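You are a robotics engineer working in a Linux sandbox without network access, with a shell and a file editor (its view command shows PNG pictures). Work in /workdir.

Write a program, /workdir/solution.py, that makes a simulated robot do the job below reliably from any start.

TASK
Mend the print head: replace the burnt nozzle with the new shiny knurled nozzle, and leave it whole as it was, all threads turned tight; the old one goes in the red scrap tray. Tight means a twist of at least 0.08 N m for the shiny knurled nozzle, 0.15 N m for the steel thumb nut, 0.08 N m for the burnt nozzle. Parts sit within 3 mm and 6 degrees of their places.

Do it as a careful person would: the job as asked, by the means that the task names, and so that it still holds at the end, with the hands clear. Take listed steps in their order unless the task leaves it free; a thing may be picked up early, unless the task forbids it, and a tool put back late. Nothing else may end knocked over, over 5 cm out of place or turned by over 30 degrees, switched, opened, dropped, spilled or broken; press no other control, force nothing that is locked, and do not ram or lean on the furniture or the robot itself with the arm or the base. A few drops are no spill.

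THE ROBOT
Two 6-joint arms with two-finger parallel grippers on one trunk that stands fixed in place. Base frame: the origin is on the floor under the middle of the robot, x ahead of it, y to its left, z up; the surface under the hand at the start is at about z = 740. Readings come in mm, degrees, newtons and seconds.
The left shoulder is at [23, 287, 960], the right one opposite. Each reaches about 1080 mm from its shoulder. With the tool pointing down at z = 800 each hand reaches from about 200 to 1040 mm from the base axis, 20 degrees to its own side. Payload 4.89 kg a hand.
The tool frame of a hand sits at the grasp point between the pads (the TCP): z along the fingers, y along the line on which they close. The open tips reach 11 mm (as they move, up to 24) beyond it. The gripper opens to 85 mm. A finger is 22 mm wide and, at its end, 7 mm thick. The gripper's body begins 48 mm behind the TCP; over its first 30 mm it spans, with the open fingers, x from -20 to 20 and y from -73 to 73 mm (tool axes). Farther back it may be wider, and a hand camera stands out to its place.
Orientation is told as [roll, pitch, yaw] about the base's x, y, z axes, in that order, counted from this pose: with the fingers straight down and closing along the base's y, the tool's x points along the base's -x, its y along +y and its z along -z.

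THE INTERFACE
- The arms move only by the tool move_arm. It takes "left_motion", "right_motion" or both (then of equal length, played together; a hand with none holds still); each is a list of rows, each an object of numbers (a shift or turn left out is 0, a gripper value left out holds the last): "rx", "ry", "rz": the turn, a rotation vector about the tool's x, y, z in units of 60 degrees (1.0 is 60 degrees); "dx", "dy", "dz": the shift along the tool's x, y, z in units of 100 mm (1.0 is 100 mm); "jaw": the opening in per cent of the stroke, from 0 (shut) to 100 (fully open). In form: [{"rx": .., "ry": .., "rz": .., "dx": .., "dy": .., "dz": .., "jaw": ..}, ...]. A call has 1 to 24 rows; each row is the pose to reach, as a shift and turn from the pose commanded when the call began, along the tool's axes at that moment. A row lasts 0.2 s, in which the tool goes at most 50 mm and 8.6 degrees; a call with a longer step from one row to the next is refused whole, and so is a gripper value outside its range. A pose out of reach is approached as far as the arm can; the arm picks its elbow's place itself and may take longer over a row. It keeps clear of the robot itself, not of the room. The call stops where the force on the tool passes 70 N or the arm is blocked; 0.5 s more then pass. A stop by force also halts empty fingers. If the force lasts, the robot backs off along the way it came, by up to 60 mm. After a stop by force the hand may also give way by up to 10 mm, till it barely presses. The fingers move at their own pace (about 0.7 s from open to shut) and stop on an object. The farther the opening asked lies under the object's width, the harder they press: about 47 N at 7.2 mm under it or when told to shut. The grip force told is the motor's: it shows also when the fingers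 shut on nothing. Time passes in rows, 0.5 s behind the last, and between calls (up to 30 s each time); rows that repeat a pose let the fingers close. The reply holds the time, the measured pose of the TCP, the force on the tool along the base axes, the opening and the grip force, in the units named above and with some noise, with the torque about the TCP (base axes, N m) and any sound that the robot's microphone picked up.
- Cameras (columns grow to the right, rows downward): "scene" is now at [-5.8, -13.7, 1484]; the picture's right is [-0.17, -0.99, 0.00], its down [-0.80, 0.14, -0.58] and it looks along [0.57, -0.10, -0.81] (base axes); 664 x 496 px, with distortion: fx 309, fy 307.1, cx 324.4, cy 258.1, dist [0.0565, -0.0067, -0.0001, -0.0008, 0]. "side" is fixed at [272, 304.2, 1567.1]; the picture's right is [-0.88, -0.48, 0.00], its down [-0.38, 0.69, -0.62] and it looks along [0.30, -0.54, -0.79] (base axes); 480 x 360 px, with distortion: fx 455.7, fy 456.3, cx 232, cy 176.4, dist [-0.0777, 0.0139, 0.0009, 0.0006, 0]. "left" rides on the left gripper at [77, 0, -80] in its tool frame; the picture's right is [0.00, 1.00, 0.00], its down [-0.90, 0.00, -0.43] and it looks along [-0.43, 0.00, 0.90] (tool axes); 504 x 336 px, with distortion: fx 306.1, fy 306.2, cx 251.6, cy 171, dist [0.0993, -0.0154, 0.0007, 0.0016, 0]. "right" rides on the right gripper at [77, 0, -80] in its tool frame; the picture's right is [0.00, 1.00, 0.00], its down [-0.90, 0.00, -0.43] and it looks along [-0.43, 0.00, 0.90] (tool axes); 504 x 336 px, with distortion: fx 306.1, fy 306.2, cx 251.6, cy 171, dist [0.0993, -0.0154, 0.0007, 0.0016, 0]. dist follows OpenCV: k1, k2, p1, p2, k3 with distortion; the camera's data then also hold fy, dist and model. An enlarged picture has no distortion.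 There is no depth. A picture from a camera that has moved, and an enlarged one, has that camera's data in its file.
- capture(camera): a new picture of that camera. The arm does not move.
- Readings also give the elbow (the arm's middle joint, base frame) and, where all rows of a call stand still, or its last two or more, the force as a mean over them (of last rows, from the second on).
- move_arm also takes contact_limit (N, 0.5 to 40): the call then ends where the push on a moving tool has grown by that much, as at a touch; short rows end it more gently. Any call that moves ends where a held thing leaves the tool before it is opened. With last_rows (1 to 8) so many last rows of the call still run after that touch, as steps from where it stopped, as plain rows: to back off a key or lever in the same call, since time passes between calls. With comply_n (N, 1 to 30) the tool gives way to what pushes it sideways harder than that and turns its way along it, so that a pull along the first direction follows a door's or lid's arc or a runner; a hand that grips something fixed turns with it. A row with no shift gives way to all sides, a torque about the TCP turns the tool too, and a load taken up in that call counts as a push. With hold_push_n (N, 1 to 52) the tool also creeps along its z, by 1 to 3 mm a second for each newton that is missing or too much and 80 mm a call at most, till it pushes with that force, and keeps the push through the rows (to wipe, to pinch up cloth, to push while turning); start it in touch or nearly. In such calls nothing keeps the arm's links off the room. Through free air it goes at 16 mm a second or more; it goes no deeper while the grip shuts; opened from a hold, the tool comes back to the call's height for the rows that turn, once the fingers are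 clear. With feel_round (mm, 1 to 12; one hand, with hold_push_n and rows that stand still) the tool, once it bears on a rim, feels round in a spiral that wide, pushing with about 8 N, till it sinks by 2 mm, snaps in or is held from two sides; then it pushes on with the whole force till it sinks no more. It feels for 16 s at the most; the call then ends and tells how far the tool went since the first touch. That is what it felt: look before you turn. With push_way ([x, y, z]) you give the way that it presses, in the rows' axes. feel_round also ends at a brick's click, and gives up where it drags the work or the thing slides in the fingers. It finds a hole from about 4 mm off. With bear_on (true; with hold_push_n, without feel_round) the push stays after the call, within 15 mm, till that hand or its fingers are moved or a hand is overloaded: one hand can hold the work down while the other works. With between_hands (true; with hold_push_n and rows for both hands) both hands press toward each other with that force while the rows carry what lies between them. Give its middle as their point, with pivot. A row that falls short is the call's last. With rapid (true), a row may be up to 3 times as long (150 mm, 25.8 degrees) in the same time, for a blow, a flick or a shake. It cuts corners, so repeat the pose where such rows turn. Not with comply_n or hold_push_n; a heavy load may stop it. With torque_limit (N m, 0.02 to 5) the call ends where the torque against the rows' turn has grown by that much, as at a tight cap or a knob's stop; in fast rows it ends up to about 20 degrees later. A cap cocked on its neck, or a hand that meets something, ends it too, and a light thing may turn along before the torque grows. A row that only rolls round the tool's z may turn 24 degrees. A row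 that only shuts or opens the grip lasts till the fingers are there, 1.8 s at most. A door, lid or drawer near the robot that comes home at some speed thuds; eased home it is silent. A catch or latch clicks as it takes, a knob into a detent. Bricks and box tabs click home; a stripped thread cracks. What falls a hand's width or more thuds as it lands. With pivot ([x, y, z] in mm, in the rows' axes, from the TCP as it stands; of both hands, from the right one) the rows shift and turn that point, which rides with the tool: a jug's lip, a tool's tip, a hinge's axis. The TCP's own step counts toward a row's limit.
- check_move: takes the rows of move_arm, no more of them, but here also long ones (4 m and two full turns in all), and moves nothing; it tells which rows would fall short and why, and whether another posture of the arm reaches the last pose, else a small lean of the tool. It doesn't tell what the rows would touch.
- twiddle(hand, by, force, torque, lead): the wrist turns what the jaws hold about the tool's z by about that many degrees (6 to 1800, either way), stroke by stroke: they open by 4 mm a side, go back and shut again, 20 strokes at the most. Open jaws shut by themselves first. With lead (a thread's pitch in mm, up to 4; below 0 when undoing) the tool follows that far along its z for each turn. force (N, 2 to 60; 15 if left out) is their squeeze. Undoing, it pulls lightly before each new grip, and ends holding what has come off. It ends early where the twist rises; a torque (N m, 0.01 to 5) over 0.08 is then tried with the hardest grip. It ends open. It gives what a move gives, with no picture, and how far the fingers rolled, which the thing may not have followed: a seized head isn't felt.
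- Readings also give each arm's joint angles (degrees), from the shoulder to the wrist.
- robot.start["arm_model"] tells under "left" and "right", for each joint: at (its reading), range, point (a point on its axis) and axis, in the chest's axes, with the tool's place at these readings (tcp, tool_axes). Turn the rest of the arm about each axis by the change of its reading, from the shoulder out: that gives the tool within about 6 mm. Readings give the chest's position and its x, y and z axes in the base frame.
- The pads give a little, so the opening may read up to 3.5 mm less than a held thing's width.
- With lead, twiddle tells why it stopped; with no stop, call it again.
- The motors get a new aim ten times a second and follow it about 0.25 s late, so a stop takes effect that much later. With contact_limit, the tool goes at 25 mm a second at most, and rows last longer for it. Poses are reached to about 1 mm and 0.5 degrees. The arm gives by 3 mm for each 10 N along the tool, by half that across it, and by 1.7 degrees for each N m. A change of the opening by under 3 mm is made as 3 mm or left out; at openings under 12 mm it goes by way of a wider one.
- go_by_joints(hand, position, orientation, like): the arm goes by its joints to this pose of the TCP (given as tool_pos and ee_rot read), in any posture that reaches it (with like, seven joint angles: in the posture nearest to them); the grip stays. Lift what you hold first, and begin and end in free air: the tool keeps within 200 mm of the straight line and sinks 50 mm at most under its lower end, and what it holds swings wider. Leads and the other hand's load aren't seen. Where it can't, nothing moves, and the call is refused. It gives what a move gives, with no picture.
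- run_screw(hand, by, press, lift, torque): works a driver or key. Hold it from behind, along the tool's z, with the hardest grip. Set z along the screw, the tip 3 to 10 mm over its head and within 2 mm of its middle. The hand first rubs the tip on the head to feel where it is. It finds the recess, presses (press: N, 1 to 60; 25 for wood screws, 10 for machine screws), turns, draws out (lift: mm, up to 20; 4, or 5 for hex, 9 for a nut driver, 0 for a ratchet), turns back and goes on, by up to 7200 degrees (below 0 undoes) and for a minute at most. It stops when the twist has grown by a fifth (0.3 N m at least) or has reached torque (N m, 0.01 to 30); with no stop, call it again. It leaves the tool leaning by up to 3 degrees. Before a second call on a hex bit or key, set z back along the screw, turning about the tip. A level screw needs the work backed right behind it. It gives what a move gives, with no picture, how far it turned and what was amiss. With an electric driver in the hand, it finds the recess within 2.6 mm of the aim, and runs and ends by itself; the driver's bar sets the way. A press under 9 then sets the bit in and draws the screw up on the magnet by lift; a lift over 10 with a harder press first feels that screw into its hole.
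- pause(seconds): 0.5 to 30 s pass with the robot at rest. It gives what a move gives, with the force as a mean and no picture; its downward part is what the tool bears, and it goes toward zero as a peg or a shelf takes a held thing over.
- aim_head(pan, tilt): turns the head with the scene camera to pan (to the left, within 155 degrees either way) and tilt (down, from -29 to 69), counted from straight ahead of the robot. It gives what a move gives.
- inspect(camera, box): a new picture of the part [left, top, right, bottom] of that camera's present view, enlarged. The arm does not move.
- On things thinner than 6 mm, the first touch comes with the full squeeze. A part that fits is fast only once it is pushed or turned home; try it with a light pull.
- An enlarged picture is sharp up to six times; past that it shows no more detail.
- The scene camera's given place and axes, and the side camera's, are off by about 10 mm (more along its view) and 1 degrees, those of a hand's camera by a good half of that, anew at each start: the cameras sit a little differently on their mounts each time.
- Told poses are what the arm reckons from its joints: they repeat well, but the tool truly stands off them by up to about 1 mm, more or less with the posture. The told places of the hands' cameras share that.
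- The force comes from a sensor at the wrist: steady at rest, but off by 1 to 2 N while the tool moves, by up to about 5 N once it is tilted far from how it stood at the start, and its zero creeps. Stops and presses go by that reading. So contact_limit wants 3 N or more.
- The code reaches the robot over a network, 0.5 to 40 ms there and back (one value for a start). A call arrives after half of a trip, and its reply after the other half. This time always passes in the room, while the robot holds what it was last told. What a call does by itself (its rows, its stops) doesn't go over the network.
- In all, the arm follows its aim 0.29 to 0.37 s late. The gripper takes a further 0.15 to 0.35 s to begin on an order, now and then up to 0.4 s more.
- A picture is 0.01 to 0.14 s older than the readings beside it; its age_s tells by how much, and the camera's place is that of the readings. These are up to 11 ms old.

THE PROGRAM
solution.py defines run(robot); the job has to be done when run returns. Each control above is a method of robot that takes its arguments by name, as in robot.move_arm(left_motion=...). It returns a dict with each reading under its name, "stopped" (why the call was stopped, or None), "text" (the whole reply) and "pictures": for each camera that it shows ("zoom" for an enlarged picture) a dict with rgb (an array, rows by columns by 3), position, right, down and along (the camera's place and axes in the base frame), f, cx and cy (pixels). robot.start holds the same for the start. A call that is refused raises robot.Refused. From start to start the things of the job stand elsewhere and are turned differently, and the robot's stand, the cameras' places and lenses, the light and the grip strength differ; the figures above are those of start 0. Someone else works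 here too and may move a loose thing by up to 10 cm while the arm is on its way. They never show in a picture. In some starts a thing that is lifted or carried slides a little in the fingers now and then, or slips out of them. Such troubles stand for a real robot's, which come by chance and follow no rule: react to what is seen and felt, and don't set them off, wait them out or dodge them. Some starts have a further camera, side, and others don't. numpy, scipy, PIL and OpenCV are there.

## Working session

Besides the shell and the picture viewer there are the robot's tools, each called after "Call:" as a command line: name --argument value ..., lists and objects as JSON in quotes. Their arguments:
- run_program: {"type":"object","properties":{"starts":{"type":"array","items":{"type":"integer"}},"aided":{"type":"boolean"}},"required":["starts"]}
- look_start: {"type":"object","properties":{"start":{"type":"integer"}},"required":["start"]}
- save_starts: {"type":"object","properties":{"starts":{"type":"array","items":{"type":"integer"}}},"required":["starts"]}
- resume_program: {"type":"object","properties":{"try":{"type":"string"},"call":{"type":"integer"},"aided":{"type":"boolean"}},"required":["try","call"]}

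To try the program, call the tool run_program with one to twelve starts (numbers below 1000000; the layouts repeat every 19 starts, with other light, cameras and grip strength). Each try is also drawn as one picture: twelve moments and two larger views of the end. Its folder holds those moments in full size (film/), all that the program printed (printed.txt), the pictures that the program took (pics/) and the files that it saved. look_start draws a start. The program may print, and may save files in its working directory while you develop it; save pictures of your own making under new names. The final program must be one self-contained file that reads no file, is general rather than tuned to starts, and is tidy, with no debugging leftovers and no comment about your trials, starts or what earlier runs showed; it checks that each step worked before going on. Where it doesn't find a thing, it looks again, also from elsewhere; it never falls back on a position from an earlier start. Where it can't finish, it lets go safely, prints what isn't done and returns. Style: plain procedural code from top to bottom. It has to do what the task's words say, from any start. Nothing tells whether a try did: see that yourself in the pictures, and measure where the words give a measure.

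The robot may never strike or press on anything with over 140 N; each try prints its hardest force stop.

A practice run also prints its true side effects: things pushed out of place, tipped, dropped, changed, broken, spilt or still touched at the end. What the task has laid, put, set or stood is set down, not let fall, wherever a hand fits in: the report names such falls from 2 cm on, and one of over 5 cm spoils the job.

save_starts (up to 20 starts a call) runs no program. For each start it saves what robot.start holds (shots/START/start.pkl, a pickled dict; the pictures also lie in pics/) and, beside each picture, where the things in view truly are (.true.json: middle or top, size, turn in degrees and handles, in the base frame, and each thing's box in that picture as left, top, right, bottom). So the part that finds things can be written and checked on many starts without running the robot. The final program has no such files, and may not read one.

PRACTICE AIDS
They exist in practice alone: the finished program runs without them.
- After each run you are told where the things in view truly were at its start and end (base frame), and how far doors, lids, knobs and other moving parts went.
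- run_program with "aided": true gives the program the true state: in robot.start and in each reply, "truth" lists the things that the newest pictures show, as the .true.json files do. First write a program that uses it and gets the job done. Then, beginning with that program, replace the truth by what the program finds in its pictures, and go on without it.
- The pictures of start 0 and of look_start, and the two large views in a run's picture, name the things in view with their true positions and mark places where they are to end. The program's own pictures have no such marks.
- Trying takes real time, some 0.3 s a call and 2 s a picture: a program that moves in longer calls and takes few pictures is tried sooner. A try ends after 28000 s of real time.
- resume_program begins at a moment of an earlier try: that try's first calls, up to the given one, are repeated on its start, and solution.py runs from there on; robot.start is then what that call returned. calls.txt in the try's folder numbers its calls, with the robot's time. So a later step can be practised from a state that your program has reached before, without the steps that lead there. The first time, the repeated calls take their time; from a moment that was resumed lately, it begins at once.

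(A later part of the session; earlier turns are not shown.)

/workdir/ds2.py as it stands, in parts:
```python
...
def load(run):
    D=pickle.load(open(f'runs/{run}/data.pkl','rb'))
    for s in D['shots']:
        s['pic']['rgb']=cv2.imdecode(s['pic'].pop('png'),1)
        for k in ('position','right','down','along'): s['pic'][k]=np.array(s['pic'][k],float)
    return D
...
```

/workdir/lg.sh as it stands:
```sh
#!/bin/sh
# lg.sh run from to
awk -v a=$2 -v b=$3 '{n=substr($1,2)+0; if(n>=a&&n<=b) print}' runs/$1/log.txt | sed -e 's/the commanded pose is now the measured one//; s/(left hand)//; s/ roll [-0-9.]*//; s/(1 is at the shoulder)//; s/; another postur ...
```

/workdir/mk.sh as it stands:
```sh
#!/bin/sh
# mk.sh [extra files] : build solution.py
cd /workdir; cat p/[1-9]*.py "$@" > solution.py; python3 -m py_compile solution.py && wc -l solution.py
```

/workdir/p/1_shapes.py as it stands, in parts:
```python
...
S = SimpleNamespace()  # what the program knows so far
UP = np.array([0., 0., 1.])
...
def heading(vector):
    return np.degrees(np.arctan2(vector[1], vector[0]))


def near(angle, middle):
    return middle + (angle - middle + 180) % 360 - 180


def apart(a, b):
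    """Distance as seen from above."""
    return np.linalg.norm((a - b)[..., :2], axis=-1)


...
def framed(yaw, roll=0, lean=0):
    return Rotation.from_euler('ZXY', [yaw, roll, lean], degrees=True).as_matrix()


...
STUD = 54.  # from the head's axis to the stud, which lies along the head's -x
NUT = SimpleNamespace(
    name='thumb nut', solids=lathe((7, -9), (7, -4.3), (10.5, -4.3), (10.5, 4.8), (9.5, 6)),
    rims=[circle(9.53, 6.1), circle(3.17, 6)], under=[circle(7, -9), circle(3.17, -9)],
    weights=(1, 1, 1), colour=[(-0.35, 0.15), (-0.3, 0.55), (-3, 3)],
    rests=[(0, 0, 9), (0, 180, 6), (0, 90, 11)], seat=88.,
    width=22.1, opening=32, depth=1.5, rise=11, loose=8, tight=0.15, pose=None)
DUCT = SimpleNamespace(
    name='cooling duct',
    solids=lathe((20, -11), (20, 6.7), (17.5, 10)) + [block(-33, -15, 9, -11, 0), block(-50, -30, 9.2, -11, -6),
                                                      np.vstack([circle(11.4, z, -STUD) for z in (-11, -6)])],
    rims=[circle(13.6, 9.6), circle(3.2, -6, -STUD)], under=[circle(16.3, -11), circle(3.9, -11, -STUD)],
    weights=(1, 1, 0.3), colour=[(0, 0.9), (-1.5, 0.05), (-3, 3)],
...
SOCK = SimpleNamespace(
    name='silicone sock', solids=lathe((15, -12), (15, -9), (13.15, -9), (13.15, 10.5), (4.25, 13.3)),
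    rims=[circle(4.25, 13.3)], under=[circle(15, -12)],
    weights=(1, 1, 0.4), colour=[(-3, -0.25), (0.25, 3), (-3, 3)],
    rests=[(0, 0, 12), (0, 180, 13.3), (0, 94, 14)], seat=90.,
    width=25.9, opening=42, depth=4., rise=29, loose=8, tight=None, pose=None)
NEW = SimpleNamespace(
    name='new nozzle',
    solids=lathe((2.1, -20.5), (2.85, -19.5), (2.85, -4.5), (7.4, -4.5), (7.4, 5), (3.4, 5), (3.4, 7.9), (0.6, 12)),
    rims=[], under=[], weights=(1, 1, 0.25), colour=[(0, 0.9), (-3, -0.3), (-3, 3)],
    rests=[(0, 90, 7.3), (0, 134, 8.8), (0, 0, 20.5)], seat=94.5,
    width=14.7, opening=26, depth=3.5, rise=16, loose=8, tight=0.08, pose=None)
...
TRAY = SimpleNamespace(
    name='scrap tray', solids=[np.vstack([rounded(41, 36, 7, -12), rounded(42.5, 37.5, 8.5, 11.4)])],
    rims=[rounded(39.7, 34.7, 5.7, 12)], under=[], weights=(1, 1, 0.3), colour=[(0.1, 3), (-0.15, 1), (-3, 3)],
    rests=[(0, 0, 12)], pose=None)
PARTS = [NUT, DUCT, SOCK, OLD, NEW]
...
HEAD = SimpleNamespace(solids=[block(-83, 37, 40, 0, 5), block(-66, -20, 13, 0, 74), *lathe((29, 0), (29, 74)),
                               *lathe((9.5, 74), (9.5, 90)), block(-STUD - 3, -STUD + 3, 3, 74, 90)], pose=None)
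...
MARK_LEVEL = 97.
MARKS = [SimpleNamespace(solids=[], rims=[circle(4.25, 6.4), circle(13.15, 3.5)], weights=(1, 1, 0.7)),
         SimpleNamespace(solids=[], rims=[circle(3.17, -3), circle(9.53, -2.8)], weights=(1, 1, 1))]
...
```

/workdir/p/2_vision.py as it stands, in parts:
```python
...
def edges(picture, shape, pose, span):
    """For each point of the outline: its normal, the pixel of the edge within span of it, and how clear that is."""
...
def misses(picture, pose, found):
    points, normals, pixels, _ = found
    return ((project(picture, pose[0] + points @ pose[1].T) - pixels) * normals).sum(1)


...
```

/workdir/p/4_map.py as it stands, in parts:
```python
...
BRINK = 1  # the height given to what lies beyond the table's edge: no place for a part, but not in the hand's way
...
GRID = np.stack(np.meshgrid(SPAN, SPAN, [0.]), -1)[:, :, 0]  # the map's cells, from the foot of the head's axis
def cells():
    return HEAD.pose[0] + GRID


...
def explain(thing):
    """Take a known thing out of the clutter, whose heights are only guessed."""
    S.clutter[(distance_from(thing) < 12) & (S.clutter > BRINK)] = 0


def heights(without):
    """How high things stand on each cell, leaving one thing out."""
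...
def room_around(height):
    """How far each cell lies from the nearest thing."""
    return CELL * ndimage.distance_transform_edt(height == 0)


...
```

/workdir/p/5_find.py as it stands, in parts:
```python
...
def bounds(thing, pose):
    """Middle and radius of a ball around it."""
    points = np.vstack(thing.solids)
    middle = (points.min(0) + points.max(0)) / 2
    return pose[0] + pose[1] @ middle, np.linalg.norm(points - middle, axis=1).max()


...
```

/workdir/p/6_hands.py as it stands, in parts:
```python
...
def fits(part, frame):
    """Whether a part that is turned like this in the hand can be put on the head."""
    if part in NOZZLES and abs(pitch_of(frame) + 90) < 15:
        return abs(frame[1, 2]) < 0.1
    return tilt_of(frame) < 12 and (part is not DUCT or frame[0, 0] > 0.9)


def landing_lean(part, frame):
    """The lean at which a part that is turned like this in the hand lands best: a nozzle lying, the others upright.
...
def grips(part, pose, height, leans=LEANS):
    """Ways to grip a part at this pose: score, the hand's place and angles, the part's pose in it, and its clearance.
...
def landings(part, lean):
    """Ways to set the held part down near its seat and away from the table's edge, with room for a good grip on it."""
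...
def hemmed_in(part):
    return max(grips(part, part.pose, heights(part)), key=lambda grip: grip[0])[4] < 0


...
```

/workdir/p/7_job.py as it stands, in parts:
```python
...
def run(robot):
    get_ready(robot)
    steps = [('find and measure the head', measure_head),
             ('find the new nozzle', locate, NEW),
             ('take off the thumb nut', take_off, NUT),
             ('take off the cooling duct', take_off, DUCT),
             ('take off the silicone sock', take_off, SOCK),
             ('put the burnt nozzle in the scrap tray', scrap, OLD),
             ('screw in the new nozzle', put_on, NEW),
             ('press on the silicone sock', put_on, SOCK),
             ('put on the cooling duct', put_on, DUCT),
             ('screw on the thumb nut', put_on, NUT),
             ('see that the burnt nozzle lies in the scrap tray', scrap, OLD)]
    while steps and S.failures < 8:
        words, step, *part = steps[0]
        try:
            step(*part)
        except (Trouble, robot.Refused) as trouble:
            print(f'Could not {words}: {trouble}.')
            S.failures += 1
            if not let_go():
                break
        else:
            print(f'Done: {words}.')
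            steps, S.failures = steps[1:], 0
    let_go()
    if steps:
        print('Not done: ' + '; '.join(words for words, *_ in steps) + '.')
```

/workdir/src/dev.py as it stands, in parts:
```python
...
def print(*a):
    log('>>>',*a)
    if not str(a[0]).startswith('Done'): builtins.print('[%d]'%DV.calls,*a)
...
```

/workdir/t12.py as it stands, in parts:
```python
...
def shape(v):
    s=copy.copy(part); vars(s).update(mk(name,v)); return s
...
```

```bash
cd /workdir && ./mk.sh && cmp solution.py final_043.py && echo "--126" && ./lg.sh 044_start126 100 135 260; echo "--123"; ./lg.sh 044_start123 1 85 200; echo "--202"; ./lg.sh 044_start202 270 345 230
```

```text
1350 solution.py
--126
[104 372] examine:duct [81. 45. 0.] -> [81.41 68.32 11.48] tilt 2.6 az -20 yaw 90.6 q[0.52 0.30] err [-0.43 -0.46 0.33] tt 0
[104 372] >>> Done: take off the duct.
[110 388] move_arm heard: pop F [0.9, -0.8, 0.0] M -0.01 w 25.9 z 883.0 
[111 389] carry sock to [-0. -0. 152.] q[h151 h151 h151]
[111 389] check_hold True [-0. -0. -19.57] pitch 0.0 yaw 0.0 w 25.9 gf 54 q[] err [0.05 -0.17 0.37] tt 0
[112 389] first_in_reach score 62.3 hand [-14. 90. 31.58] angles [300. 0. 0.] 
[115 395] carry sock to [-14. 90. 74.] q[h151 h74 h151]
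[118 401] move_arm stops so far: 1, the hardest at 92 N | stopped in row 14 : the force on the tool passed its limit at 92 N (the readings are from after the stop); F [0.5, -0.1, 1.7] M 0.0 w 0.0 z 786.9 
[118 401] >>> Could not take off the sock: stopped in row 14 : the force on the tool passed its limit at 92 N (the readings are from after the stop); .
[119 403] move_arm stops so far: 1, the hardest at 92 N F [1.0, -0.1, 0.0] M -0.01 w 0.0 z 817.7 
[120 404] move_arm stops so far: 1, the hardest at 92 N F [0.3, -0.4, -0.3] M -0.01 w 0.0 z 867.4 
[121 405] move_arm stops so far: 1, the hardest at 92 N F [0.9, -0.2, -0.2] M -0.01 w 0.0 z 900.2 
[122 407] move_arm stops so far: 1, the hardest at 92 N F [1.1, -0.7, -0.3] M -0.01 w 0.0 z 959.7 
[123 408] move_arm stops so far: 1, the hardest at 92 N F [0.4, -0.1, 0.6] M 0.0 w 85.0 z 899.6 
[125 412] move_arm stops so far: 1, the hardest at 92 N F [0.7, -0.2, 0.4] M -0.01 w 85.0 z 899.9 
[126 412] examine:sock [-12. 91. 0.] -> [-9.7 91.07 12.7 ] tilt 0.3 az 72 yaw -8.7 q[0.79 0.39] err [0.24 -0.01 1.05] tt 0
[126 412] >>> Done: take off the sock.
[126 412] likely_places:scrap tray ([[100.0, -66.0], [-258.0, 56.0], [38.0, -242.0], [-12.0, 192.0], [210.0, 100.0]], 'true', array([98., -67., 12.]))
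[127 415] move_arm stops so far: 1, the hardest at 92 N F [-0.3, 0.5, 0.4] M 0.0 w 85.0 z 957.0 
[129 419] move_arm stops so far: 1, the hardest at 92 N F [0.4, 0.0, 0.7] M -0.01 w 85.0 z 957.0 
[130 419] examine:scrap tray [100. -66. 0.] -> [97.76 -67.05 12.7 ] tilt 2.0 az 130 yaw 5.4 q[0.66] err [-0.29 -0.14 0.1 ] tt 0
[131 421] move_arm stops so far: 1, the hardest at 92 N F [1.0, 0.2, 0.2] M -0.01 w 25.9 z 900.0 
[132 422] move_arm stops so far: 1, the hardest at 92 N F [0.7, -0.1, 0.7] M 0.01 w 25.9 z 874.7 
[133 425] move_arm stops so far: 1, the hardest at 92 N F [0.7, -0.6, 1.7] M 0.0 w 25.9 z 854.7 
[134 487] twiddle stops so far: 1, the hardest at 92 N | fingers rolled: -691.0 | strokes: 6 F [0.4, -0.6, 0.5] M -0.01 w 22.0 z 857.2 
[135 488] move_arm stops so far: 1, the hardest at 92 N F [0.0, 0.2, 0.9] M 0.02 w 22.0 z 854.8 
--123
[6 7] find_head ('[0. 0. 0.] tilt 0.0 az 0 yaw 90.0', array([474.02, 64.42, 740. ]), 'q[]')
[14 24] calibrate (array([-0.65, 2. , -12.54, -0.62, 0.17, 0.2 ]), array([464.98, 62.79, 740. ]), np.float64(90.24))
[34 51] calibrate (array([0.94, -0.28, -12.21, -0.14, 0.49, 0.19]), array([464.54, 63.11, 740. ]), np.float64(90.24))
[39 63] move_arm stopped in row 13 : touch F [0.0, 0.1, 0.9] M 0.02 w 0.0 z 857.4 
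[39 63] >>> Could not find and measure the head: the pictures of the head do not agree.
[46 73] find_head ('[0. 0. 0.] tilt 0.0 az 0 yaw 90.0', array([457.81, 60.83, 739.7 ]), 'q[]')
[55 95] calibrate (array([0.36, 4.64, -11.74, -1.19, 0.4 , -0.14]), array([465.03, 62.85, 739.7 ]), np.float64(89.88))
[75 122] calibrate (array([0.68, -0.18, -11.9 , -0.2 , 0.45, -0.08]), array([464.77, 63.09, 739.7 ]), np.float64(89.93))
[80 134] move_arm stopped in row 13 : touch F [0.1, 0.4, 0.9] M 0.01 w 0.0 z 857.4 
[80 134] calibrate (array([0.69, -0.18, -11.91, -0.2 , 0.45, -0.08]), array([464.77, 63.09, 739.7 ]), np.float64(89.93))
--202
[271 894] examine:duct [46. 90. 0.] -> [68.24 89.97 11.54] tilt 0.9 az 61 yaw -0.5 q[0.48 0.31] err [-0.69 -0.44 1.61] tt 0
[272 894] first_in_reach score 14.9 hand [68.24 89.97 28.64] angles [-0.46 0. 0. ] [-0. -0. -17.1] pitch 0.4 yaw -0.0 gap 16.7
[277 907] still_there:duct True q[0.56] err [0.1 -0.64 1.61] tt 0
[282 915] pick_up:duct [-0.3 -0. -17.16] pitch 0.4 yaw -0.0 w 40.0 q[] err [0.97 -0.59 2.15] tt 0
[286 923] carry duct to [-0. 0. 160.] q[h125 h160 h160]
[288 924] check_hold True [-0.3 -0. -18.71] pitch -1.7 yaw -0.5 w 40.0 gf 44 q[0.59 0.58] err [-0.47 0.66 -0.68] tt 0
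[290 929] move_arm stopped in row 13 : touch F [0.3, 1.4, -0.5] M -0.01 w 40.0 z 859.3 
[292 931] check_hold True [-0.3 -0. -18.71] pitch -1.0 yaw -0.5 w 40.0 gf 44 q[0.61 0.61] err [-0.39 0.15 -0. ] tt 2
[294 937] move_arm stopped in row 18 : touch F [0.0, 0.8, 0.2] M 0.0 w 40.0 z 852.7 
[296 939] check_hold True [-0.3 -0. -18.71] pitch 5.1 yaw -0.8 w 40.0 gf 45 q[0.61 0.61] err [-0.2 0.17 0.2 ] tt 7
[298 944] move_arm stopped in row 14 : touch F [-0.2, 0.8, 0.9] M 0.0 w 40.0 z 859.5 
[299 946] >>> Could not put on the duct: the duct does not go onto its seat.
[301 948] carry duct to [0. -1. 161.] q[h160 h160 h160]
[302 948] check_hold True [-0.3 -0. -18.71] pitch 4.9 yaw -0.8 w 40.0 gf 45 q[0.57 0.58] err [0.14 0.53 0.01] tt 6
[303 948] first_in_reach score 65.3 hand [-99.12 -18.64 29.82] angles [30. 0. -4.87] 
[305 953] carry duct to [-99. -19. 160.] q[h160 h160 h160]
[309 965] move_arm stopped in row 2 : touch F [0.8, 0.1, 0.8] M 0.0 w 40.0 z 769.9 
[309 965] release duct low -0.3 at [-97.83 -18.24 -74.17]
[319 984] examine:duct [-118. -29. -0.] -> [-98.55 -18.86 12.16] tilt 0.7 az -158 yaw 29.2 q[0.55 0.29 0.13] err [-0.58 -0.53 1.77] tt 0
[320 984] first_in_reach score 14.7 hand [-98.55 -18.86 29.26] angles [29.24 0. 0. ] [-0. -0. -17.1] pitch -0.7 yaw 0.0 gap 17.7
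[325 1000] still_there:duct True q[0.57] err [0.13 -0.46 1.77] tt 0
[330 1008] pick_up:duct [-0.04 0. -17.64] pitch -0.7 yaw 0.0 w 40.0 q[] err [-0.14 -0.22 0.53] tt 0
[333 1014] carry duct to [1. 0. 160.] q[h160 h160 h160]
[335 1015] check_hold True [-0.04 0. -17.64] pitch -1.4 yaw 0.3 w 40.0 gf 44 q[0.60 0.60] err [-0.15 0.68 0.55] tt 0
[337 1020] move_arm stopped in row 14 : touch F [0.4, 0.6, 0.2] M -0.01 w 40.0 z 856.9 
[339 1022] check_hold True [-0.04 0. -17.64] pitch 1.5 yaw 0.1 w 40.0 gf 44 q[0.61 0.61] err [-0.99 -0.19 0.87] tt 4
[341 1028] move_arm stopped in row 21 : touch F [0.4, 0.4, 0.0] M 0.0 w 40.0 z 844.7 
[341 1028] release duct low 75.6 at [-0.51 0.38 1.66]
```

```bash
cd /workdir && ./lg.sh 044_start125 160 400 190 | grep -v "carry\|likely" | head -90; echo ...; ./lg.sh 044_start125 505 545 210
```

```text
[162 627] examine:burnt nozzle [-116. -7. 5.] -> [-115.68 -7.31 24.69] tilt 1.0 az -21 yaw 12.1 q[0.36 0.66] err [0.2 -0.42 -0.76] tt 0
[162 627] >>> Done: put the burnt nozzle in the scrap tray.
[167 639] examine:new nozzle [86. -52. 1.] -> [88.89 -49.88 8.27] tilt 89.2 az 35 yaw 120.1 q[0.64 0.45] err [0.35 -0.44 1.01] tt 90
[168 639] first_in_reach score 1.9 hand [84.99 -52.59 25.92] angles [34.84 0. 0. ] [4.75 0. -17.65] pitch 89.2 yaw 85.2 gap 2.5
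[172 649] still_there:new nozzle True q[0.65] err [-0.32 -0.38 1.01] tt 90
[177 657] pick_up:new nozzle [4.55 0. -17.63] pitch 89.2 yaw 85.2 w 14.8 q[] err [-1.03 0.13 0.31] tt 90
[179 658] check_hold True [4.55 0. -17.63] pitch 92.2 yaw -99.8 w 14.8 gf 44 q[0.61 0.69] err [-0.2 -0.05 1.13] tt 90
[180 658] first_in_reach score 68.0 hand [85.46 12.62 24.82] angles [330. 0. -2.24] 
[187 676] move_arm stopped in row 3 : touch F [0.6, -0.5, 0.9] M 0.03 w 14.8 z 765.6 
[187 676] release new nozzle low 1.0 at [90.02 9.83 -86.14]
[196 694] examine:new nozzle [86. 12. 1.] -> [87.55 3.97 7.65] tilt 89.2 az -30 yaw -117.3 q[0.65 0.25] err [-0.19 -0.04 -0.61] tt 90
[197 694] first_in_reach score 9.2 hand [83.43 6.34 25.3 ] angles [-29.92 0. 0. ] [4.75 0. -17.65] pitch 89.2 yaw -87.4 gap 9.3
[202 708] still_there:new nozzle True q[0.72] err [0.07 -0.06 -0.61] tt 90
[207 716] pick_up:new nozzle [4.74 -0. -17.75] pitch 89.2 yaw -87.4 w 14.8 q[] err [0.4 -0.08 0.19] tt 90
[209 717] check_hold True [4.74 0. -17.75] pitch 91.2 yaw -91.6 w 14.8 gf 44 q[0.57 0.68] err [0.18 -0.08 0.14] tt 90
[210 717] first_in_reach score 75.8 hand [85.57 12.56 25.02] angles [330. 0. -1.21] 
[216 733] move_arm stopped in row 3 : touch F [0.8, -1.0, 1.7] M 0.03 w 14.8 z 765.0 
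[216 733] release new nozzle low 0.1 at [90.66 9.97 -86.96]
[225 751] examine:new nozzle [87. 12. 0.] -> [94.15 15.9 7.65] tilt 88.8 az -30 yaw 13.0 q[0.66 0.30] err [-0.57 -0.09 0.36] tt 90
[226 751] first_in_reach score 7.0 hand [90.05 18.3 25.3 ] angles [-30.35 0. 0. ] [4.75 0. -17.65] pitch 88.8 yaw 43.4 gap 7.1
[231 764] still_there:new nozzle True q[0.69] err [-0.48 -0.04 0.36] tt 90
[236 772] pick_up:new nozzle [5.12 -0. -17.75] pitch 88.8 yaw 43.4 w 14.8 q[] err [0.4 -0.56 -0.04] tt 90
[238 774] check_hold True [5.12 0. -17.75] pitch 88.6 yaw 35.9 w 14.8 gf 44 q[0.62 0.61] err [0.04 -0.59 -0.46] tt 90
[239 774] first_in_reach score 82.6 hand [85.95 12.34 25.27] angles [330. 0. 1.42] 
[245 789] move_arm stopped in row 3 : touch F [0.1, -1.2, 1.4] M 0.02 w 14.8 z 765.3 
[245 789] release new nozzle low 0.2 at [90.5 10.08 -86.87]
[254 807] examine:new nozzle [87. 12. 0.] -> [89.81 10.41 7.34] tilt 88.5 az -30 yaw 30.3 q[0.65 0.30] err [0.07 0.38 0.02] tt 90
[255 807] first_in_reach score 8.6 hand [85.9 12.63 24.74] angles [-29.63 0. 0. ] [4.5 0. -17.4] pitch 88.5 yaw 60.0 gap 8.7
[260 820] still_there:new nozzle True q[0.71] err [0.16 0.41 0.02] tt 90
[265 828] pick_up:new nozzle [4.23 -0. -17.86] pitch 88.5 yaw 60.0 w 14.5 q[] err [0.26 -0.27 -0.28] tt 90
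[267 830] check_hold True [4.23 0. -17.86] pitch 88.1 yaw 54.4 w 14.5 gf 44 q[0.63 0.63] err [-0.13 -0.39 -0. ] tt 90
[268 830] first_in_reach score 80.8 hand [86.85 11.82 25.38] angles [330. 0. 1.88] 
[272 843] move_arm stopped in row 3 : touch F [1.1, -0.6, 0.9] M 0.01 w 14.5 z 765.3 
[272 843] release new nozzle low 0.1 at [90.42 9.8 -86.99]
[281 861] examine:new nozzle [87. 12. 0.] -> [90.1 9.8 7.58] tilt 88.4 az -30 yaw -63.2 q[0.65 0.30] err [-0.63 -0.2 0.26] tt 90
[281 861] >>> Could not screw in the new nozzle: no good grip on the new nozzle was found.
[287 873] examine:new nozzle [86. 12. 0.] -> [90.06 9.85 7.54] tilt 89.0 az -30 yaw 37.8 q[0.65 0.40 0.35] err [-0.67 -0.16 0.27] tt 90
[288 873] first_in_reach score 9.1 hand [85.94 12.22 25.19] angles [-29.92 0. 0. ] [4.75 0. -17.65] pitch 89.0 yaw 67.7 gap 9.2
[292 884] still_there:new nozzle True q[0.70] err [-0.48 -0.31 0.27] tt 90
[297 892] pick_up:new nozzle [4.67 0. -17.76] pitch 89.0 yaw 67.7 w 14.8 q[] err [0.33 -0.05 -0.23] tt 90
[299 893] check_hold True [4.67 0. -17.76] pitch 88.1 yaw 53.4 w 14.8 gf 44 q[0.62 0.62] err [0.07 -0.19 -0.39] tt 90
[300 893] first_in_reach score 81.5 hand [86.46 12.05 25.29] angles [330. 0. 1.85] 
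[303 905] move_arm stopped in row 21 : touch F [0.9, -0.7, 0.7] M 0.0 w 14.5 z 765.1 
[303 905] release new nozzle low 0.0 at [90.03 10.21 -87.09]
[312 923] examine:new nozzle [86. 12. 0.] -> [90.07 10.13 7.68] tilt 88.9 az -30 yaw -3.0 q[0.63 0.28] err [0.36 0.15 0.4 ] tt 90
[313 923] first_in_reach score 9.3 hand [85.98 12.54 25.33] angles [-30.48 0. 0. ] [4.75 0. -17.65] pitch 88.9 yaw 27.5 gap 9.4
[318 936] still_there:new nozzle True q[0.70] err [0.16 0.39 0.4 ] tt 90
[323 944] pick_up:new nozzle [5.43 -0. -17.82] pitch 88.9 yaw 27.5 w 14.5 q[] err [0.37 -0.7 0.4 ] tt 90
[325 945] check_hold True [5.43 0. -17.82] pitch 88.3 yaw 13.3 w 14.5 gf 44 q[0.65 0.70] err [0.22 -0.47 -0.24] tt 90
[326 945] first_in_reach score 83.0 hand [85.76 12.45 25.37] angles [330. 0. 1.73] 
[330 958] move_arm stopped in row 3 : touch F [1.2, -1.2, 1.5] M 0.0 w 14.5 z 765.6 
[330 958] release new nozzle low 0.4 at [90.33 10.09 -86.69]
[339 976] examine:new nozzle [87. 12. 0.] -> [90.06 10.55 7.63] tilt 88.8 az -30 yaw -78.5 q[0.64 0.27] err [0.32 -0.47 0.34] tt 90
[340 976] first_in_reach score 9.2 hand [85.94 12.91 25.28] angles [-29.79 0. 0. ] [4.75 0. -17.65] pitch 88.8 yaw -48.7 gap 9.3
[345 989] still_there:new nozzle True q[0.68] err [-0.08 -0.46 0.34] tt 90
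[350 997] pick_up:new nozzle [4.58 -0. -17.87] pitch 88.8 yaw -48.7 w 14.5 q[] err [0.16 -0.52 -0.56] tt 90
[352 998] check_hold True [4.58 0. -17.87] pitch 88.2 yaw -34.5 w 14.5 gf 43 q[0.61 0.62] err [-0.31 -0.79 -0.01] tt 90
[353 998] first_in_reach score 81.5 hand [86.53 12. 25.41] angles [330. 0. 1.81] 
[356 1010] move_arm stopped in row 21 : touch F [-0.2, -0.8, 1.4] M 0.0 w 14.5 z 765.5 
[356 1010] release new nozzle low 0.3 at [90.12 9.91 -86.78]
[365 1028] examine:new nozzle [86. 12. 0.] -> [90.28 10.03 7.66] tilt 88.4 az -30 yaw 35.7 q[0.66 0.31] err [-0.44 0.04 0.34] tt 90
[366 1028] first_in_reach score 9.0 hand [86.39 12.29 25.06] angles [-30.18 0. 0. ] [4.5 0. -17.4] pitch 88.4 yaw 65.8 gap 9.1
[371 1040] still_there:new nozzle False q[0.06] err [6.56 76.04 -0.66] tt 90
[371 1040] >>> Could not screw in the new nozzle: the new nozzle is no longer where it was.
[377 1050] examine:new nozzle [87. 12. 0.] -> None q[] 
[385 1062] survey [0.08 -0.21 5.39]
[390 1074] examine:new nozzle [78. -66. 0.] -> [79.81 -67.8 7.92] tilt 89.8 az -89 yaw -163.8 q[0.60 0.41 0.37] err [-0.35 0.32 -0.3 ] tt 90
[391 1074] first_in_reach score 7.5 hand [81.15 -72.35 25.57] angles [106.41 0. 0. ] [4.75 0. -17.65] pitch -89.8 yaw 104.8 gap 7.5
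[396 1090] still_there:new nozzle True q[0.72] err [-0.41 0.09 -0.3 ] tt 90
...
[507 1422] examine:nut [-16. -133. -0.] -> [-15.67 -133.51 9.14] tilt 3.9 az -104 yaw 0.0 q[0.58 0.34 0.20] err [0.3 0.46 0.44] tt 0
[508 1422] first_in_reach score 15.7 hand [-15.67 -133.51 27.03] angles [80. 0. 0.] [-0. -0. -17.89] pitch -3.9 yaw -80.0 gap 10.6
[513 1437] still_there:nut True q[0.59] err [-0.05 0.35 0.44] tt 0
[518 1445] pick_up:nut [0.44 0. -17.96] pitch -3.9 yaw -80.0 w 21.6 q[] err [0.57 0.19 0.04] tt 0
[521 1449] carry nut to [1. -53. 125.] q[h65 h126 h126]
[523 1450] check_hold True [0.44 0. -17.96] pitch 1.0 yaw -79.9 w 21.6 gf 44 q[0.69 0.68] err [0.55 0.56 -0.36] tt 0
[525 1454] move_arm stopped in row 7 : touch F [-0.1, -1.2, 1.4] M 0.02 w 21.6 z 852.1 
[525 1454] release nut low 85.2 at [-0.01 0.34 6.34]
[533 1532] twiddle fingers rolled: 1050.0 | strokes: 7 F [0.8, -1.7, 0.2] M 0.02 w 33.7 z 855.7 
[534 1597] twiddle fingers rolled: 900.0 | strokes: 6 F [0.7, -1.1, -0.1] M 0.02 w 32.5 z 855.2 
[535 1636] twiddle fingers rolled: 199.0 | strokes: 3 | stopped: the grip shut on nothing F [0.7, -1.8, 1.0] M 0.02 w 0.0 z 859.6 
[536 1638] proof 0.05 0.0
[537 1639] >>> Could not screw on the nut: the jaws shut to 0 mm, not on the nut.
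[544 1650] examine:nut [0. -54. 85.] -> [-0.02 -54.2 87.94] tilt 2.5 az 81 yaw 0.0 q[0.55 0.30 0.38] err [-0.08 -0.39 0.25] tt 0
```

```bash
cd /workdir && cat ds2.py | head -40; echo; echo "nut tighten z:"; for r in runs/04[124]_start*; do echo -n "${r##*/}: "; awk '/release thumb nut low [789][0-9]/{f=1} f&&/twiddle/{match($0,/z [0-9.]+/); z=substr($0,RSTART+2,RLENGTH-2); match($0,/rolled: [0-9]+/); printf "%s(%s) ", z, substr($0,RSTART+8,RLENGTH-8)} f&&/release thumb nut low [789][0-9]/{printf "rel %s | ", $NF}' $r/log.txt; echo -n " sock w:"; grep -h "pick_up:silicone" $r/log.txt | sed 's/.* w \([0-9.]*\).*/\1/' | tr '\n' ' '; echo -n " duct z:"; awk '/Done: press on/{f=1} /Done: put on the cool/{f=0} f&&/touch/{if($NF>830||$(NF-0)>830) printf "%s ", $NF}' $r/log.txt; echo; done
```

```text
import sys,time,glob,pickle,warnings
exec(''.join(open(f).read() for f in sorted(glob.glob('/workdir/p/[1-9]*.py'))))
np.set_printoptions(precision=2,suppress=True,linewidth=170)
S.mount_error=np.zeros(6); S.table=740.
def load(run):
    D=pickle.load(open(f'runs/{run}/data.pkl','rb'))
    for s in D['shots']:
        s['pic']['rgb']=cv2.imdecode(s['pic'].pop('png'),1)
        for k in ('position','right','down','along'): s['pic'][k]=np.array(s['pic'][k],float)
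    return D
RUNS=['016_start%d'%s for s in (0,3,13,14,15,16,17)]+['015_start%d'%s for s in (3,7,10)]
CAL=pickle.load(open('cal1.pkl','rb'))
TN={'steel thumb nut':NUT,'cooling duct':DUCT,'silicone sock':SOCK,'burnt nozzle':OLD,'shiny knurled nozzle':NEW}
def draw(picture,shape,pose,im=None,col=(0,255,0)):
    im=picture['rgb'].copy() if im is None else im
    p,n=outline(picture,shape,pose)
    for u in project(picture,pose[0]+p@pose[1].T): cv2.circle(im,tuple(int(x) for x in np.rint(u*16)),14,col,-1,cv2.LINE_AA,4)
    return im
def sheet(ims,cols,out='m.png',size=(504,336),labels=None):
    W,H=size; rows=(len(ims)+cols-1)//cols; M=np.zeros((rows*H,cols*W,3),np.uint8)
    for k,i in enumerate(ims):
        f=min(W/i.shape[1],H/i.shape[0]); i=cv2.resize(i,None,fx=f,fy=f,interpolation=cv2.INTER_AREA if f<1 else cv2.INTER_CUBIC)[:H,:W]
        M[k//cols*H:k//cols*H+i.shape[0],k%cols*W:k%cols*W+i.shape[1]]=i
        if labels: cv2.putText(M,labels[k],(k%cols*W+3,k//cols*H+13),0,0.45,(255,0,255),1)
    cv2.imwrite(out,M[:,:,::-1])

nut tighten z:
041_start100: rel 6.73] | 853.8(1050) 851.8(900) 851.5(204)  sock w:12.5  duct z:843.6 
041_start102: rel 6.98] | 855.6(1050) 853.0(900) 852.4(199)  sock w:12.0  duct z:844.1 
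041_start104: rel ] | 855.5(1050) 854.0(900) 854.4(203)  sock w:12.5  duct z:844.4 
041_start105: rel ] | 853.8(1050) 852.9(900) 852.9(203)  sock w:12.0  duct z:844.0 
041_start107: rel 6.47] | 854.9(1050) 853.4(900) 853.1(199)  sock w:12.4  duct z:843.9 
041_start110: rel 6.43] | 854.5(1050) 853.3(900) 853.1(202)  sock w:12.3  duct z:844.8 
042_start111: rel 5.49] | 854.9(1050) 852.4(900) 851.7(202)  sock w:12.4  duct z:843.0 
042_start112: rel 6.63] | 855.1(1050) 853.6(900) 853.2(201)  sock w:12.8  duct z:842.9 
042_start113: rel 5.18] | 853.1(1050) 851.1(900) 850.6(199)  sock w:12.0  duct z:843.6 
042_start114: rel 6.29] | 855.2(1050) 853.7(900) 853.3(181)  sock w:12.4  duct z:845.0 
042_start115: rel 7.05] | 855.8(1050) 854.6(900) 854.8(206)  sock w:26.0 28.8 12.7  duct z:842.9 
042_start116: rel 5.96] | 854.6(1050) 853.0(900) 852.8(199)  sock w:12.3  duct z:843.8 
042_start117: rel 6.49] | 854.8(1050) 853.5(900) 853.4(202)  sock w:12.5  duct z:843.2 
042_start118: rel 5.73] | 853.9(1050) 852.5(900) 852.5(206)  sock w:12.0  duct z:851.4 851.3 842.5 
042_start119: rel 5.76] | 855.3(1050) 853.1(900) 852.8(202)  sock w:12.4  duct z:844.5 
042_start120: rel 5.89] | 854.0(1050) 851.0(900) 850.7(202)  sock w:12.8  duct z:851.1 851.3 842.5 
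044_start121: rel 5.36] | 853.2(1050) 850.9(900) 850.2(199)  sock w:12.4  duct z:842.8 
044_start122: rel 4.82] | 852.6(1050) 850.3(900) 850.0(200)  sock w:12.4  duct z:843.5 
044_start123: rel 5.59] | 853.6(1050) 852.6(900) 853.1(181)  sock w:12.9  duct z:851.5 851.3 842.3 
044_start124: rel 6.43] | 854.7(1050) 853.4(900) 853.5(200)  sock w:12.8  duct z:843.0 
044_start125: rel 6.34] | 855.7(1050) 855.2(900) 859.6(199) 850.2(0)  sock w:12.8  duct z:842.7 
044_start126: rel 6.4] | 854.8(1050) 853.4(900) 853.3(200)  sock w:12.2  duct z:842.3 
044_start127: rel 5.35] | 854.4(1050) 852.2(900) 852.2(204)  sock w:12.9  duct z:845.1 
044_start128: rel ] | 852.4(1050) 850.2(900) 850.4(203)  sock w:12.2  duct z:844.6 
044_start129: rel ] | 855.4(1050) 853.1(900) 852.9(203)  sock w:12.5  duct z:841.8 
044_start202: rel ] | 855.0(1050) 853.2(900) 853.2(204)  sock w:12.1  duct z:859.3 852.7 859.5 856.9 844.7 
044_start204: rel 5.55] | 854.1(1050) 851.9(900) 851.6(203)  sock w:12.9  duct z:843.6 
044_start210: rel 6.01] | 855.2(1050) 852.4(900) 852.3(201)  sock w:12.0  duct z:849.2 851.5 842.7 
```

```bash
cd /workdir && cat > t47.py <<'E'
exec(open('ds2.py').read())
from multiprocessing import Pool
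def job(run):
    D=load(run); sh=[s for s in D['shots'] if s['tag']=='measure_head' and s['pic']['rgb'].shape[:2]!=(0,0)]
    out=[]
    for k in range(0,len(sh)-7,8):
        pics=[s['pic'] for s in sh[k:k+8]]
        later=[s for s in D['shots'] if s['call']>sh[-1]['call']][0]
        S.mount_error=later['err'].copy(); HEAD.pose=later['head']; S.table=HEAD.pose[0][2]
        def med(d):
            e=[]
            for p in pics:
                for m,x in zip(MARKS,(0,-STUD)):
                    pose=(HEAD.pose[0]+HEAD.pose[1]@[x,0,MARK_LEVEL]+d,np.eye(3)); f=edges(p,m,pose,0.6); e.append(np.abs(misses(p,pose,f)))
            return np.median(np.concatenate(e)),[round(float(np.median(x)),2) for x in e]
        a=med(0); out.append('%s %.3f | off .5: %.3f off1.5: %.3f off4: %.3f mz %.1f'%(run,a[0],med(np.array([.35,.35,0]))[0],med(np.array([1,1.1,0]))[0],med(np.array([3,3,0]))[0],S.mount_error[2])+(' '+str(a[1]) if a[0]>0.16 else ''))
    return '\n'.join(out)
runs=[r[5:] for r in sorted(glob.glob('runs/04[124]_start*'))]
with Pool(4) as p: print('\n'.join(p.map(job,runs)))
E
timeout 500 python3 t47.py
```

```text
041_start100 0.420 | off .5: 0.300 off1.5: 0.360 off4: 0.450 mz 5.1 [0.6, 0.39, 0.6, 0.57, 0.48, 0.3, 0.6, 0.39, 0.15, 0.3, 0.31, 0.27, 0.42, 0.39, 0.36, 0.39]
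041_start102 0.420 | off .5: 0.450 off1.5: 0.510 off4: 0.450 mz 10.1 [0.6, 0.48, 0.36, 0.45, 0.57, 0.39, 0.6, 0.45, 0.42, 0.45, 0.18, 0.27, 0.44, 0.42, 0.54, 0.36]
041_start104 0.390 | off .5: 0.510 off1.5: 0.510 off4: 0.510 mz -3.4 [0.6, 0.6, 0.36, 0.33, 0.57, 0.48, 0.6, 0.36, 0.27, 0.24, 0.27, 0.33, 0.39, 0.3, 0.48, 0.27]
041_start105 0.330 | off .5: 0.450 off1.5: 0.390 off4: 0.495 mz 2.8 [0.51, 0.45, 0.6, 0.39, 0.6, 0.33, 0.57, 0.51, 0.12, 0.06, 0.15, 0.12, 0.42, 0.51, 0.37, 0.36]
041_start107 0.270 | off .5: 0.330 off1.5: 0.450 off4: 0.450 mz 2.5 [0.6, 0.36, 0.12, 0.09, 0.45, 0.3, 0.49, 0.39, 0.15, 0.15, 0.18, 0.09, 0.51, 0.42, 0.39, 0.39]
041_start110 0.270 | off .5: 0.360 off1.5: 0.420 off4: 0.420 mz 5.3 [0.6, 0.36, 0.15, 0.18, 0.27, 0.51, 0.54, 0.33, 0.24, 0.24, 0.14, 0.12, 0.45, 0.33, 0.48, 0.36]
042_start111 0.330 | off .5: 0.390 off1.5: 0.540 off4: 0.510 mz 5.8 [0.6, 0.45, 0.16, 0.15, 0.6, 0.36, 0.6, 0.51, 0.2, 0.12, 0.18, 0.09, 0.49, 0.36, 0.54, 0.42]
042_start112 0.300 | off .5: 0.390 off1.5: 0.420 off4: 0.480 mz -0.7 [0.6, 0.45, 0.3, 0.39, 0.6, 0.39, 0.57, 0.48, 0.12, 0.21, 0.12, 0.15, 0.43, 0.36, 0.36, 0.33]
042_start113 0.330 | off .5: 0.420 off1.5: 0.450 off4: 0.420 mz -0.2 [0.6, 0.48, 0.42, 0.33, 0.6, 0.36, 0.57, 0.48, 0.12, 0.06, 0.18, 0.24, 0.44, 0.36, 0.27, 0.33]
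042_start114 0.360 | off .5: 0.450 off1.5: 0.540 off4: 0.540 mz -7.9 [0.6, 0.6, 0.3, 0.3, 0.55, 0.42, 0.6, 0.54, 0.21, 0.3, 0.15, 0.24, 0.51, 0.42, 0.51, 0.33]
042_start115 0.300 | off .5: 0.390 off1.5: 0.420 off4: 0.465 mz 2.8 [0.6, 0.48, 0.28, 0.33, 0.6, 0.33, 0.6, 0.33, 0.12, 0.12, 0.15, 0.06, 0.39, 0.36, 0.57, 0.39]
042_start116 0.330 | off .5: 0.270 off1.5: 0.420 off4: 0.480 mz -1.6 [0.6, 0.57, 0.31, 0.39, 0.39, 0.27, 0.6, 0.45, 0.12, 0.15, 0.25, 0.12, 0.54, 0.39, 0.39, 0.39]
042_start117 0.300 | off .5: 0.360 off1.5: 0.480 off4: 0.480 mz 4.7 [0.6, 0.42, 0.24, 0.36, 0.57, 0.42, 0.42, 0.57, 0.09, 0.09, 0.12, 0.09, 0.42, 0.45, 0.36, 0.36]
042_start118 0.300 | off .5: 0.390 off1.5: 0.510 off4: 0.480 mz 3.8 [0.6, 0.42, 0.27, 0.3, 0.6, 0.36, 0.6, 0.48, 0.15, 0.09, 0.11, 0.18, 0.57, 0.51, 0.32, 0.33]
042_start119 0.300 | off .5: 0.390 off1.5: 0.420 off4: 0.480 mz 2.7 [0.6, 0.48, 0.18, 0.15, 0.6, 0.36, 0.54, 0.48, 0.12, 0.18, 0.15, 0.21, 0.51, 0.39, 0.54, 0.36]
042_start120 0.300 | off .5: 0.420 off1.5: 0.420 off4: 0.510 mz -5.0 [0.6, 0.36, 0.12, 0.15, 0.6, 0.48, 0.6, 0.33, 0.15, 0.12, 0.18, 0.24, 0.42, 0.36, 0.42, 0.36]
044_start121 0.360 | off .5: 0.480 off1.5: 0.555 off4: 0.540 mz -4.8 [0.6, 0.48, 0.24, 0.27, 0.6, 0.51, 0.6, 0.6, 0.15, 0.12, 0.18, 0.15, 0.54, 0.36, 0.54, 0.48]
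044_start122 0.270 | off .5: 0.330 off1.5: 0.450 off4: 0.450 mz 4.8 [0.36, 0.51, 0.27, 0.33, 0.21, 0.27, 0.4, 0.39, 0.18, 0.15, 0.21, 0.15, 0.53, 0.42, 0.47, 0.33]
044_start123 0.330 | off .5: 0.390 off1.5: 0.420 off4: 0.420 mz -11.9 [0.55, 0.45, 0.52, 0.51, 0.24, 0.36, 0.6, 0.42, 0.09, 0.06, 0.18, 0.18, 0.5, 0.39, 0.47, 0.33]
044_start123 0.300 | off .5: 0.390 off1.5: 0.450 off4: 0.450 mz -11.9 [0.5, 0.51, 0.47, 0.54, 0.21, 0.33, 0.6, 0.42, 0.12, 0.06, 0.15, 0.06, 0.45, 0.33, 0.43, 0.42]
044_start124 0.360 | off .5: 0.420 off1.5: 0.480 off4: 0.480 mz 4.6 [0.6, 0.51, 0.41, 0.36, 0.6, 0.48, 0.56, 0.51, 0.12, 0.18, 0.15, 0.18, 0.5, 0.42, 0.41, 0.48]
044_start125 0.390 | off .5: 0.360 off1.5: 0.480 off4: 0.450 mz 3.5 [0.6, 0.42, 0.45, 0.54, 0.47, 0.48, 0.54, 0.45, 0.24, 0.33, 0.18, 0.18, 0.42, 0.39, 0.46, 0.39]
044_start126 0.360 | off .5: 0.450 off1.5: 0.540 off4: 0.510 mz 3.2 [0.6, 0.39, 0.27, 0.27, 0.6, 0.42, 0.48, 0.48, 0.33, 0.3, 0.15, 0.15, 0.39, 0.48, 0.39, 0.42]
044_start127 0.330 | off .5: 0.450 off1.5: 0.450 off4: 0.480 mz 2.1 [0.6, 0.54, 0.21, 0.39, 0.6, 0.45, 0.6, 0.51, 0.21, 0.24, 0.12, 0.15, 0.33, 0.39, 0.45, 0.39]
044_start128 0.420 | off .5: 0.420 off1.5: 0.480 off4: 0.540 mz -3.5 [0.6, 0.36, 0.42, 0.39, 0.6, 0.6, 0.58, 0.6, 0.18, 0.27, 0.27, 0.15, 0.51, 0.39, 0.6, 0.39]
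044_start129 0.300 | off .5: 0.360 off1.5: 0.540 off4: 0.540 mz -0.4 [0.6, 0.6, 0.15, 0.09, 0.6, 0.42, 0.6, 0.51, 0.12, 0.09, 0.24, 0.18, 0.38, 0.45, 0.46, 0.48]
044_start202 0.330 | off .5: 0.360 off1.5: 0.480 off4: 0.450 mz 3.6 [0.52, 0.42, 0.26, 0.3, 0.51, 0.42, 0.56, 0.51, 0.15, 0.09, 0.18, 0.3, 0.41, 0.39, 0.39, 0.48]
044_start204 0.240 | off .5: 0.330 off1.5: 0.510 off4: 0.510 mz -0.6 [0.3, 0.39, 0.12, 0.15, 0.18, 0.24, 0.18, 0.39, 0.15, 0.09, 0.27, 0.18, 0.54, 0.48, 0.56, 0.33]
044_start210 0.345 | off .5: 0.420 off1.5: 0.420 off4: 0.420 mz 2.3 [0.6, 0.42, 0.33, 0.27, 0.6, 0.42, 0.57, 0.48, 0.24, 0.21, 0.18, 0.3, 0.42, 0.36, 0.46, 0.3]
```

```bash
cd /workdir && cat >> ds2.py <<'E'
def load2(run):
    D=load(run); s0=D['shots'][0]
    S.mount={k:s0['pic'][k]@s0['R'] for k in('right','down','along')}; S.mount['position']=(s0['pic']['position']-s0['tcp'])@s0['R']
    for s in D['shots']:
        if s['pic']['position'][2]<1400:
            for k,v in S.mount.items(): s['pic'][k]=s['R']@v+(s['tcp'] if k=='position' else 0)
    return D
E
sed -i 's/D=load(run)/D=load2(run)/; s/a\[0\]>0.16/a[0]>0.165/; s/'"'"'%s %.3f | off .5: %.3f off1.5: %.3f off4: %.3f mz %.1f'"'"'%(run,/'"'"'%s %.2f|%.2f %.2f %.2f z%.0f'"'"'%(run[-3:],/' t47.py && timeout 500 python3 t47.py
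```

```text
100 0.15|0.27 0.49 0.45 z5
102 0.15|0.27 0.51 0.48 z10
104 0.15|0.27 0.51 0.48 z-3
105 0.12|0.30 0.48 0.54 z3
107 0.12|0.30 0.45 0.45 z3
110 0.12|0.27 0.45 0.42 z5
111 0.12|0.27 0.48 0.51 z6
112 0.15|0.27 0.48 0.48 z-1
113 0.12|0.30 0.45 0.42 z-0
114 0.12|0.30 0.54 0.54 z-8
115 0.12|0.27 0.45 0.48 z3
116 0.15|0.27 0.48 0.51 z-2
117 0.12|0.30 0.48 0.45 z5
118 0.12|0.27 0.48 0.51 z4
119 0.12|0.30 0.48 0.48 z3
120 0.12|0.27 0.51 0.51 z-5
121 0.15|0.30 0.58 0.51 z-5
122 0.12|0.27 0.45 0.45 z5
123 0.24|0.36 0.48 0.42 z-12 [0.39, 0.33, 0.36, 0.45, 0.36, 0.3, 0.18, 0.21, 0.24, 0.21, 0.15, 0.06, 0.22, 0.21, 0.3, 0.3]
123 0.18|0.33 0.48 0.45 z-12 [0.18, 0.18, 0.27, 0.24, 0.21, 0.33, 0.15, 0.18, 0.15, 0.06, 0.15, 0.15, 0.15, 0.21, 0.16, 0.21]
124 0.12|0.27 0.54 0.45 z5
125 0.12|0.27 0.45 0.48 z3
126 0.12|0.27 0.51 0.54 z3
127 0.15|0.30 0.48 0.45 z2
128 0.18|0.30 0.54 0.54 z-3 [0.3, 0.18, 0.27, 0.15, 0.27, 0.24, 0.18, 0.09, 0.15, 0.09, 0.15, 0.15, 0.24, 0.21, 0.17, 0.12]
129 0.15|0.27 0.54 0.51 z-0
202 0.12|0.30 0.48 0.45 z4
204 0.15|0.30 0.51 0.51 z-1
210 0.12|0.27 0.45 0.45 z2
```

```bash
cd /workdir && cat ed.py | head -20; python3 - <<'E'
import pickle
D=pickle.load(open('runs/044_start125/data.pkl','rb')); print(D['truth0']['scrap tray']); print({k:(v if k in('call','head') else type(v)) for k,v in D['maps'][0].items()})
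E
nproc
cat > t48.py <<'E'
exec(open('ds2.py').read())
from multiprocessing import Pool
def job(run):
    D=pickle.load(open(f'runs/{run}/data.pkl','rb')); m=D['maps'][0]; rng=np.random.default_rng(int(run[-3:]))
    for t in PARTS+[TRAY]: t.pose=None
    HEAD.pose=m['head']; S.table=HEAD.pose[0][2]; S.clutter=m['clutter'].astype(float); S.tried=[]
    T0=m['truth']; T=[s for s in D['shots'] if 'new nozzle' in s['tag'] and s['call']>140][0]['truth']
    def yaw(t): return t.get('yaw',t.get('turn',t.get('turned',0)))
    TRAY.pose=np.array(T0['scrap tray']['centre'],float),framed(yaw(T0['scrap tray'])); explain(TRAY)
    NEW.pose=np.array(T0['shiny knurled nozzle']['centre'],float),framed(yaw(T0['shiny knurled nozzle']),0,90); explain(NEW)
    S.clutter[(apart(cells(),NEW.pose[0])<28)&(S.clutter>BRINK)]=0
    for n,p in(('steel thumb nut',NUT),('silicone sock',SOCK),('cooling duct',DUCT)):
        f=framed(yaw(T[n])+180); c=np.array(T[n]['centre'],float); p.pose=c-bounds(p,(0,f))[0],f
    h=heights(NEW); room=room_around(h); ok=np.argwhere((room>20)&(apart(GRID,0*UP)<160)); out=[]
    for k in range(8):
        place=cells()[tuple(ok[rng.integers(len(ok))])]; NEW.pose=place+7.3*UP,framed(rng.uniform(0,360),0,90)
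        n=0; gap=None
        if hemmed_in(NEW): continue
        while n<4:
            g=max(grips(NEW,NEW.pose,heights(NEW)),key=lambda g:g[0]); S.held=g[3]; S.aim=g[1]+35*UP; S.angles=np.array(g[2],float)
            if fits(NEW,S.held[1]): break
            n+=1
            _,hand,ang=max(landings(NEW,landing_lean(NEW,S.held[1])),key=lambda o:o[0]); f=framed(*ang)
            NEW.pose=hand+f@S.held[0]+np.r_[rng.normal(0,3,2),0],framed(heading((f@S.held[1])[:,2])+rng.normal(0,1),0,90)
        sk=abs(near(g[2][0]-heading(NEW.pose[1][:,2])-180,0))
        out.append((n,round(g[4],1),round(sk),g[2][2]))
    return out
runs=[r[5:] for r in sorted(glob.glob('runs/04[124]_start*'))]
with Pool(4) as p: R=sum(p.map(job,runs),[])
R=np.array(R); print(len(R),'regrips',np.bincount(R[:,0].astype(int)),'gap pct',np.percentile(R[:,1],[1,5,25,50]),'skewed',np.mean((R[:,2]>5)&(R[:,0]<4)),'lean',np.unique(R[:,3],return_counts=True))
E
time timeout 560 python3 t48.py
```

```text
def sub(p,a,b):
    s=open(p).read(); assert s.count(a)==1,(p,a,s.count(a)); open(p,'w').write(s.replace(a,b))
def between(p,a,b,new):
    s=open(p).read(); i=s.index(a); j=s.index(b,i) if b else len(s); open(p,'w').write(s[:i]+new+s[j:])
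P1,P2,P3,P4,P5,P6,P7='p/1_shapes.py p/2_vision.py p/3_arm.py p/4_map.py p/5_find.py p/6_hands.py p/7_job.py'.split(); DEV='src/dev.py'
{'name': 'scrap tray', 'centre': [549.0, 6.0, 752.0], 'size': [85.0, 75.0, 24.0], 'yaw': -139.0, 'tilt': 0, 'foot_top_z': [740.0, 764.0]}
{'call': 49, 'bare': <class 'numpy.ndarray'>, 'colours': <class 'numpy.ndarray'>, 'clutter': <class 'numpy.ndarray'>, 'head': (array([664.94997683,  12.86873426, 739.8       ]), array([[-0.00110787, -0.99999939,  0.        ],
       [ 0.99999939, -0.00110787,  0.        ],
       [ 0.        ,  0.        ,  1.        ]])), 'tone': <class 'numpy.ndarray'>, 'truth': <class 'dict'>}
2
214 regrips [132  64   4   0  14] gap pct [0.4 1.6 6.8 9. ] skewed 0.22429906542056074 lean (array([ 0., 20.]), array([212,   2]))
real	2m55.924s
user	5m35.164s
sys	0m4.108s
```

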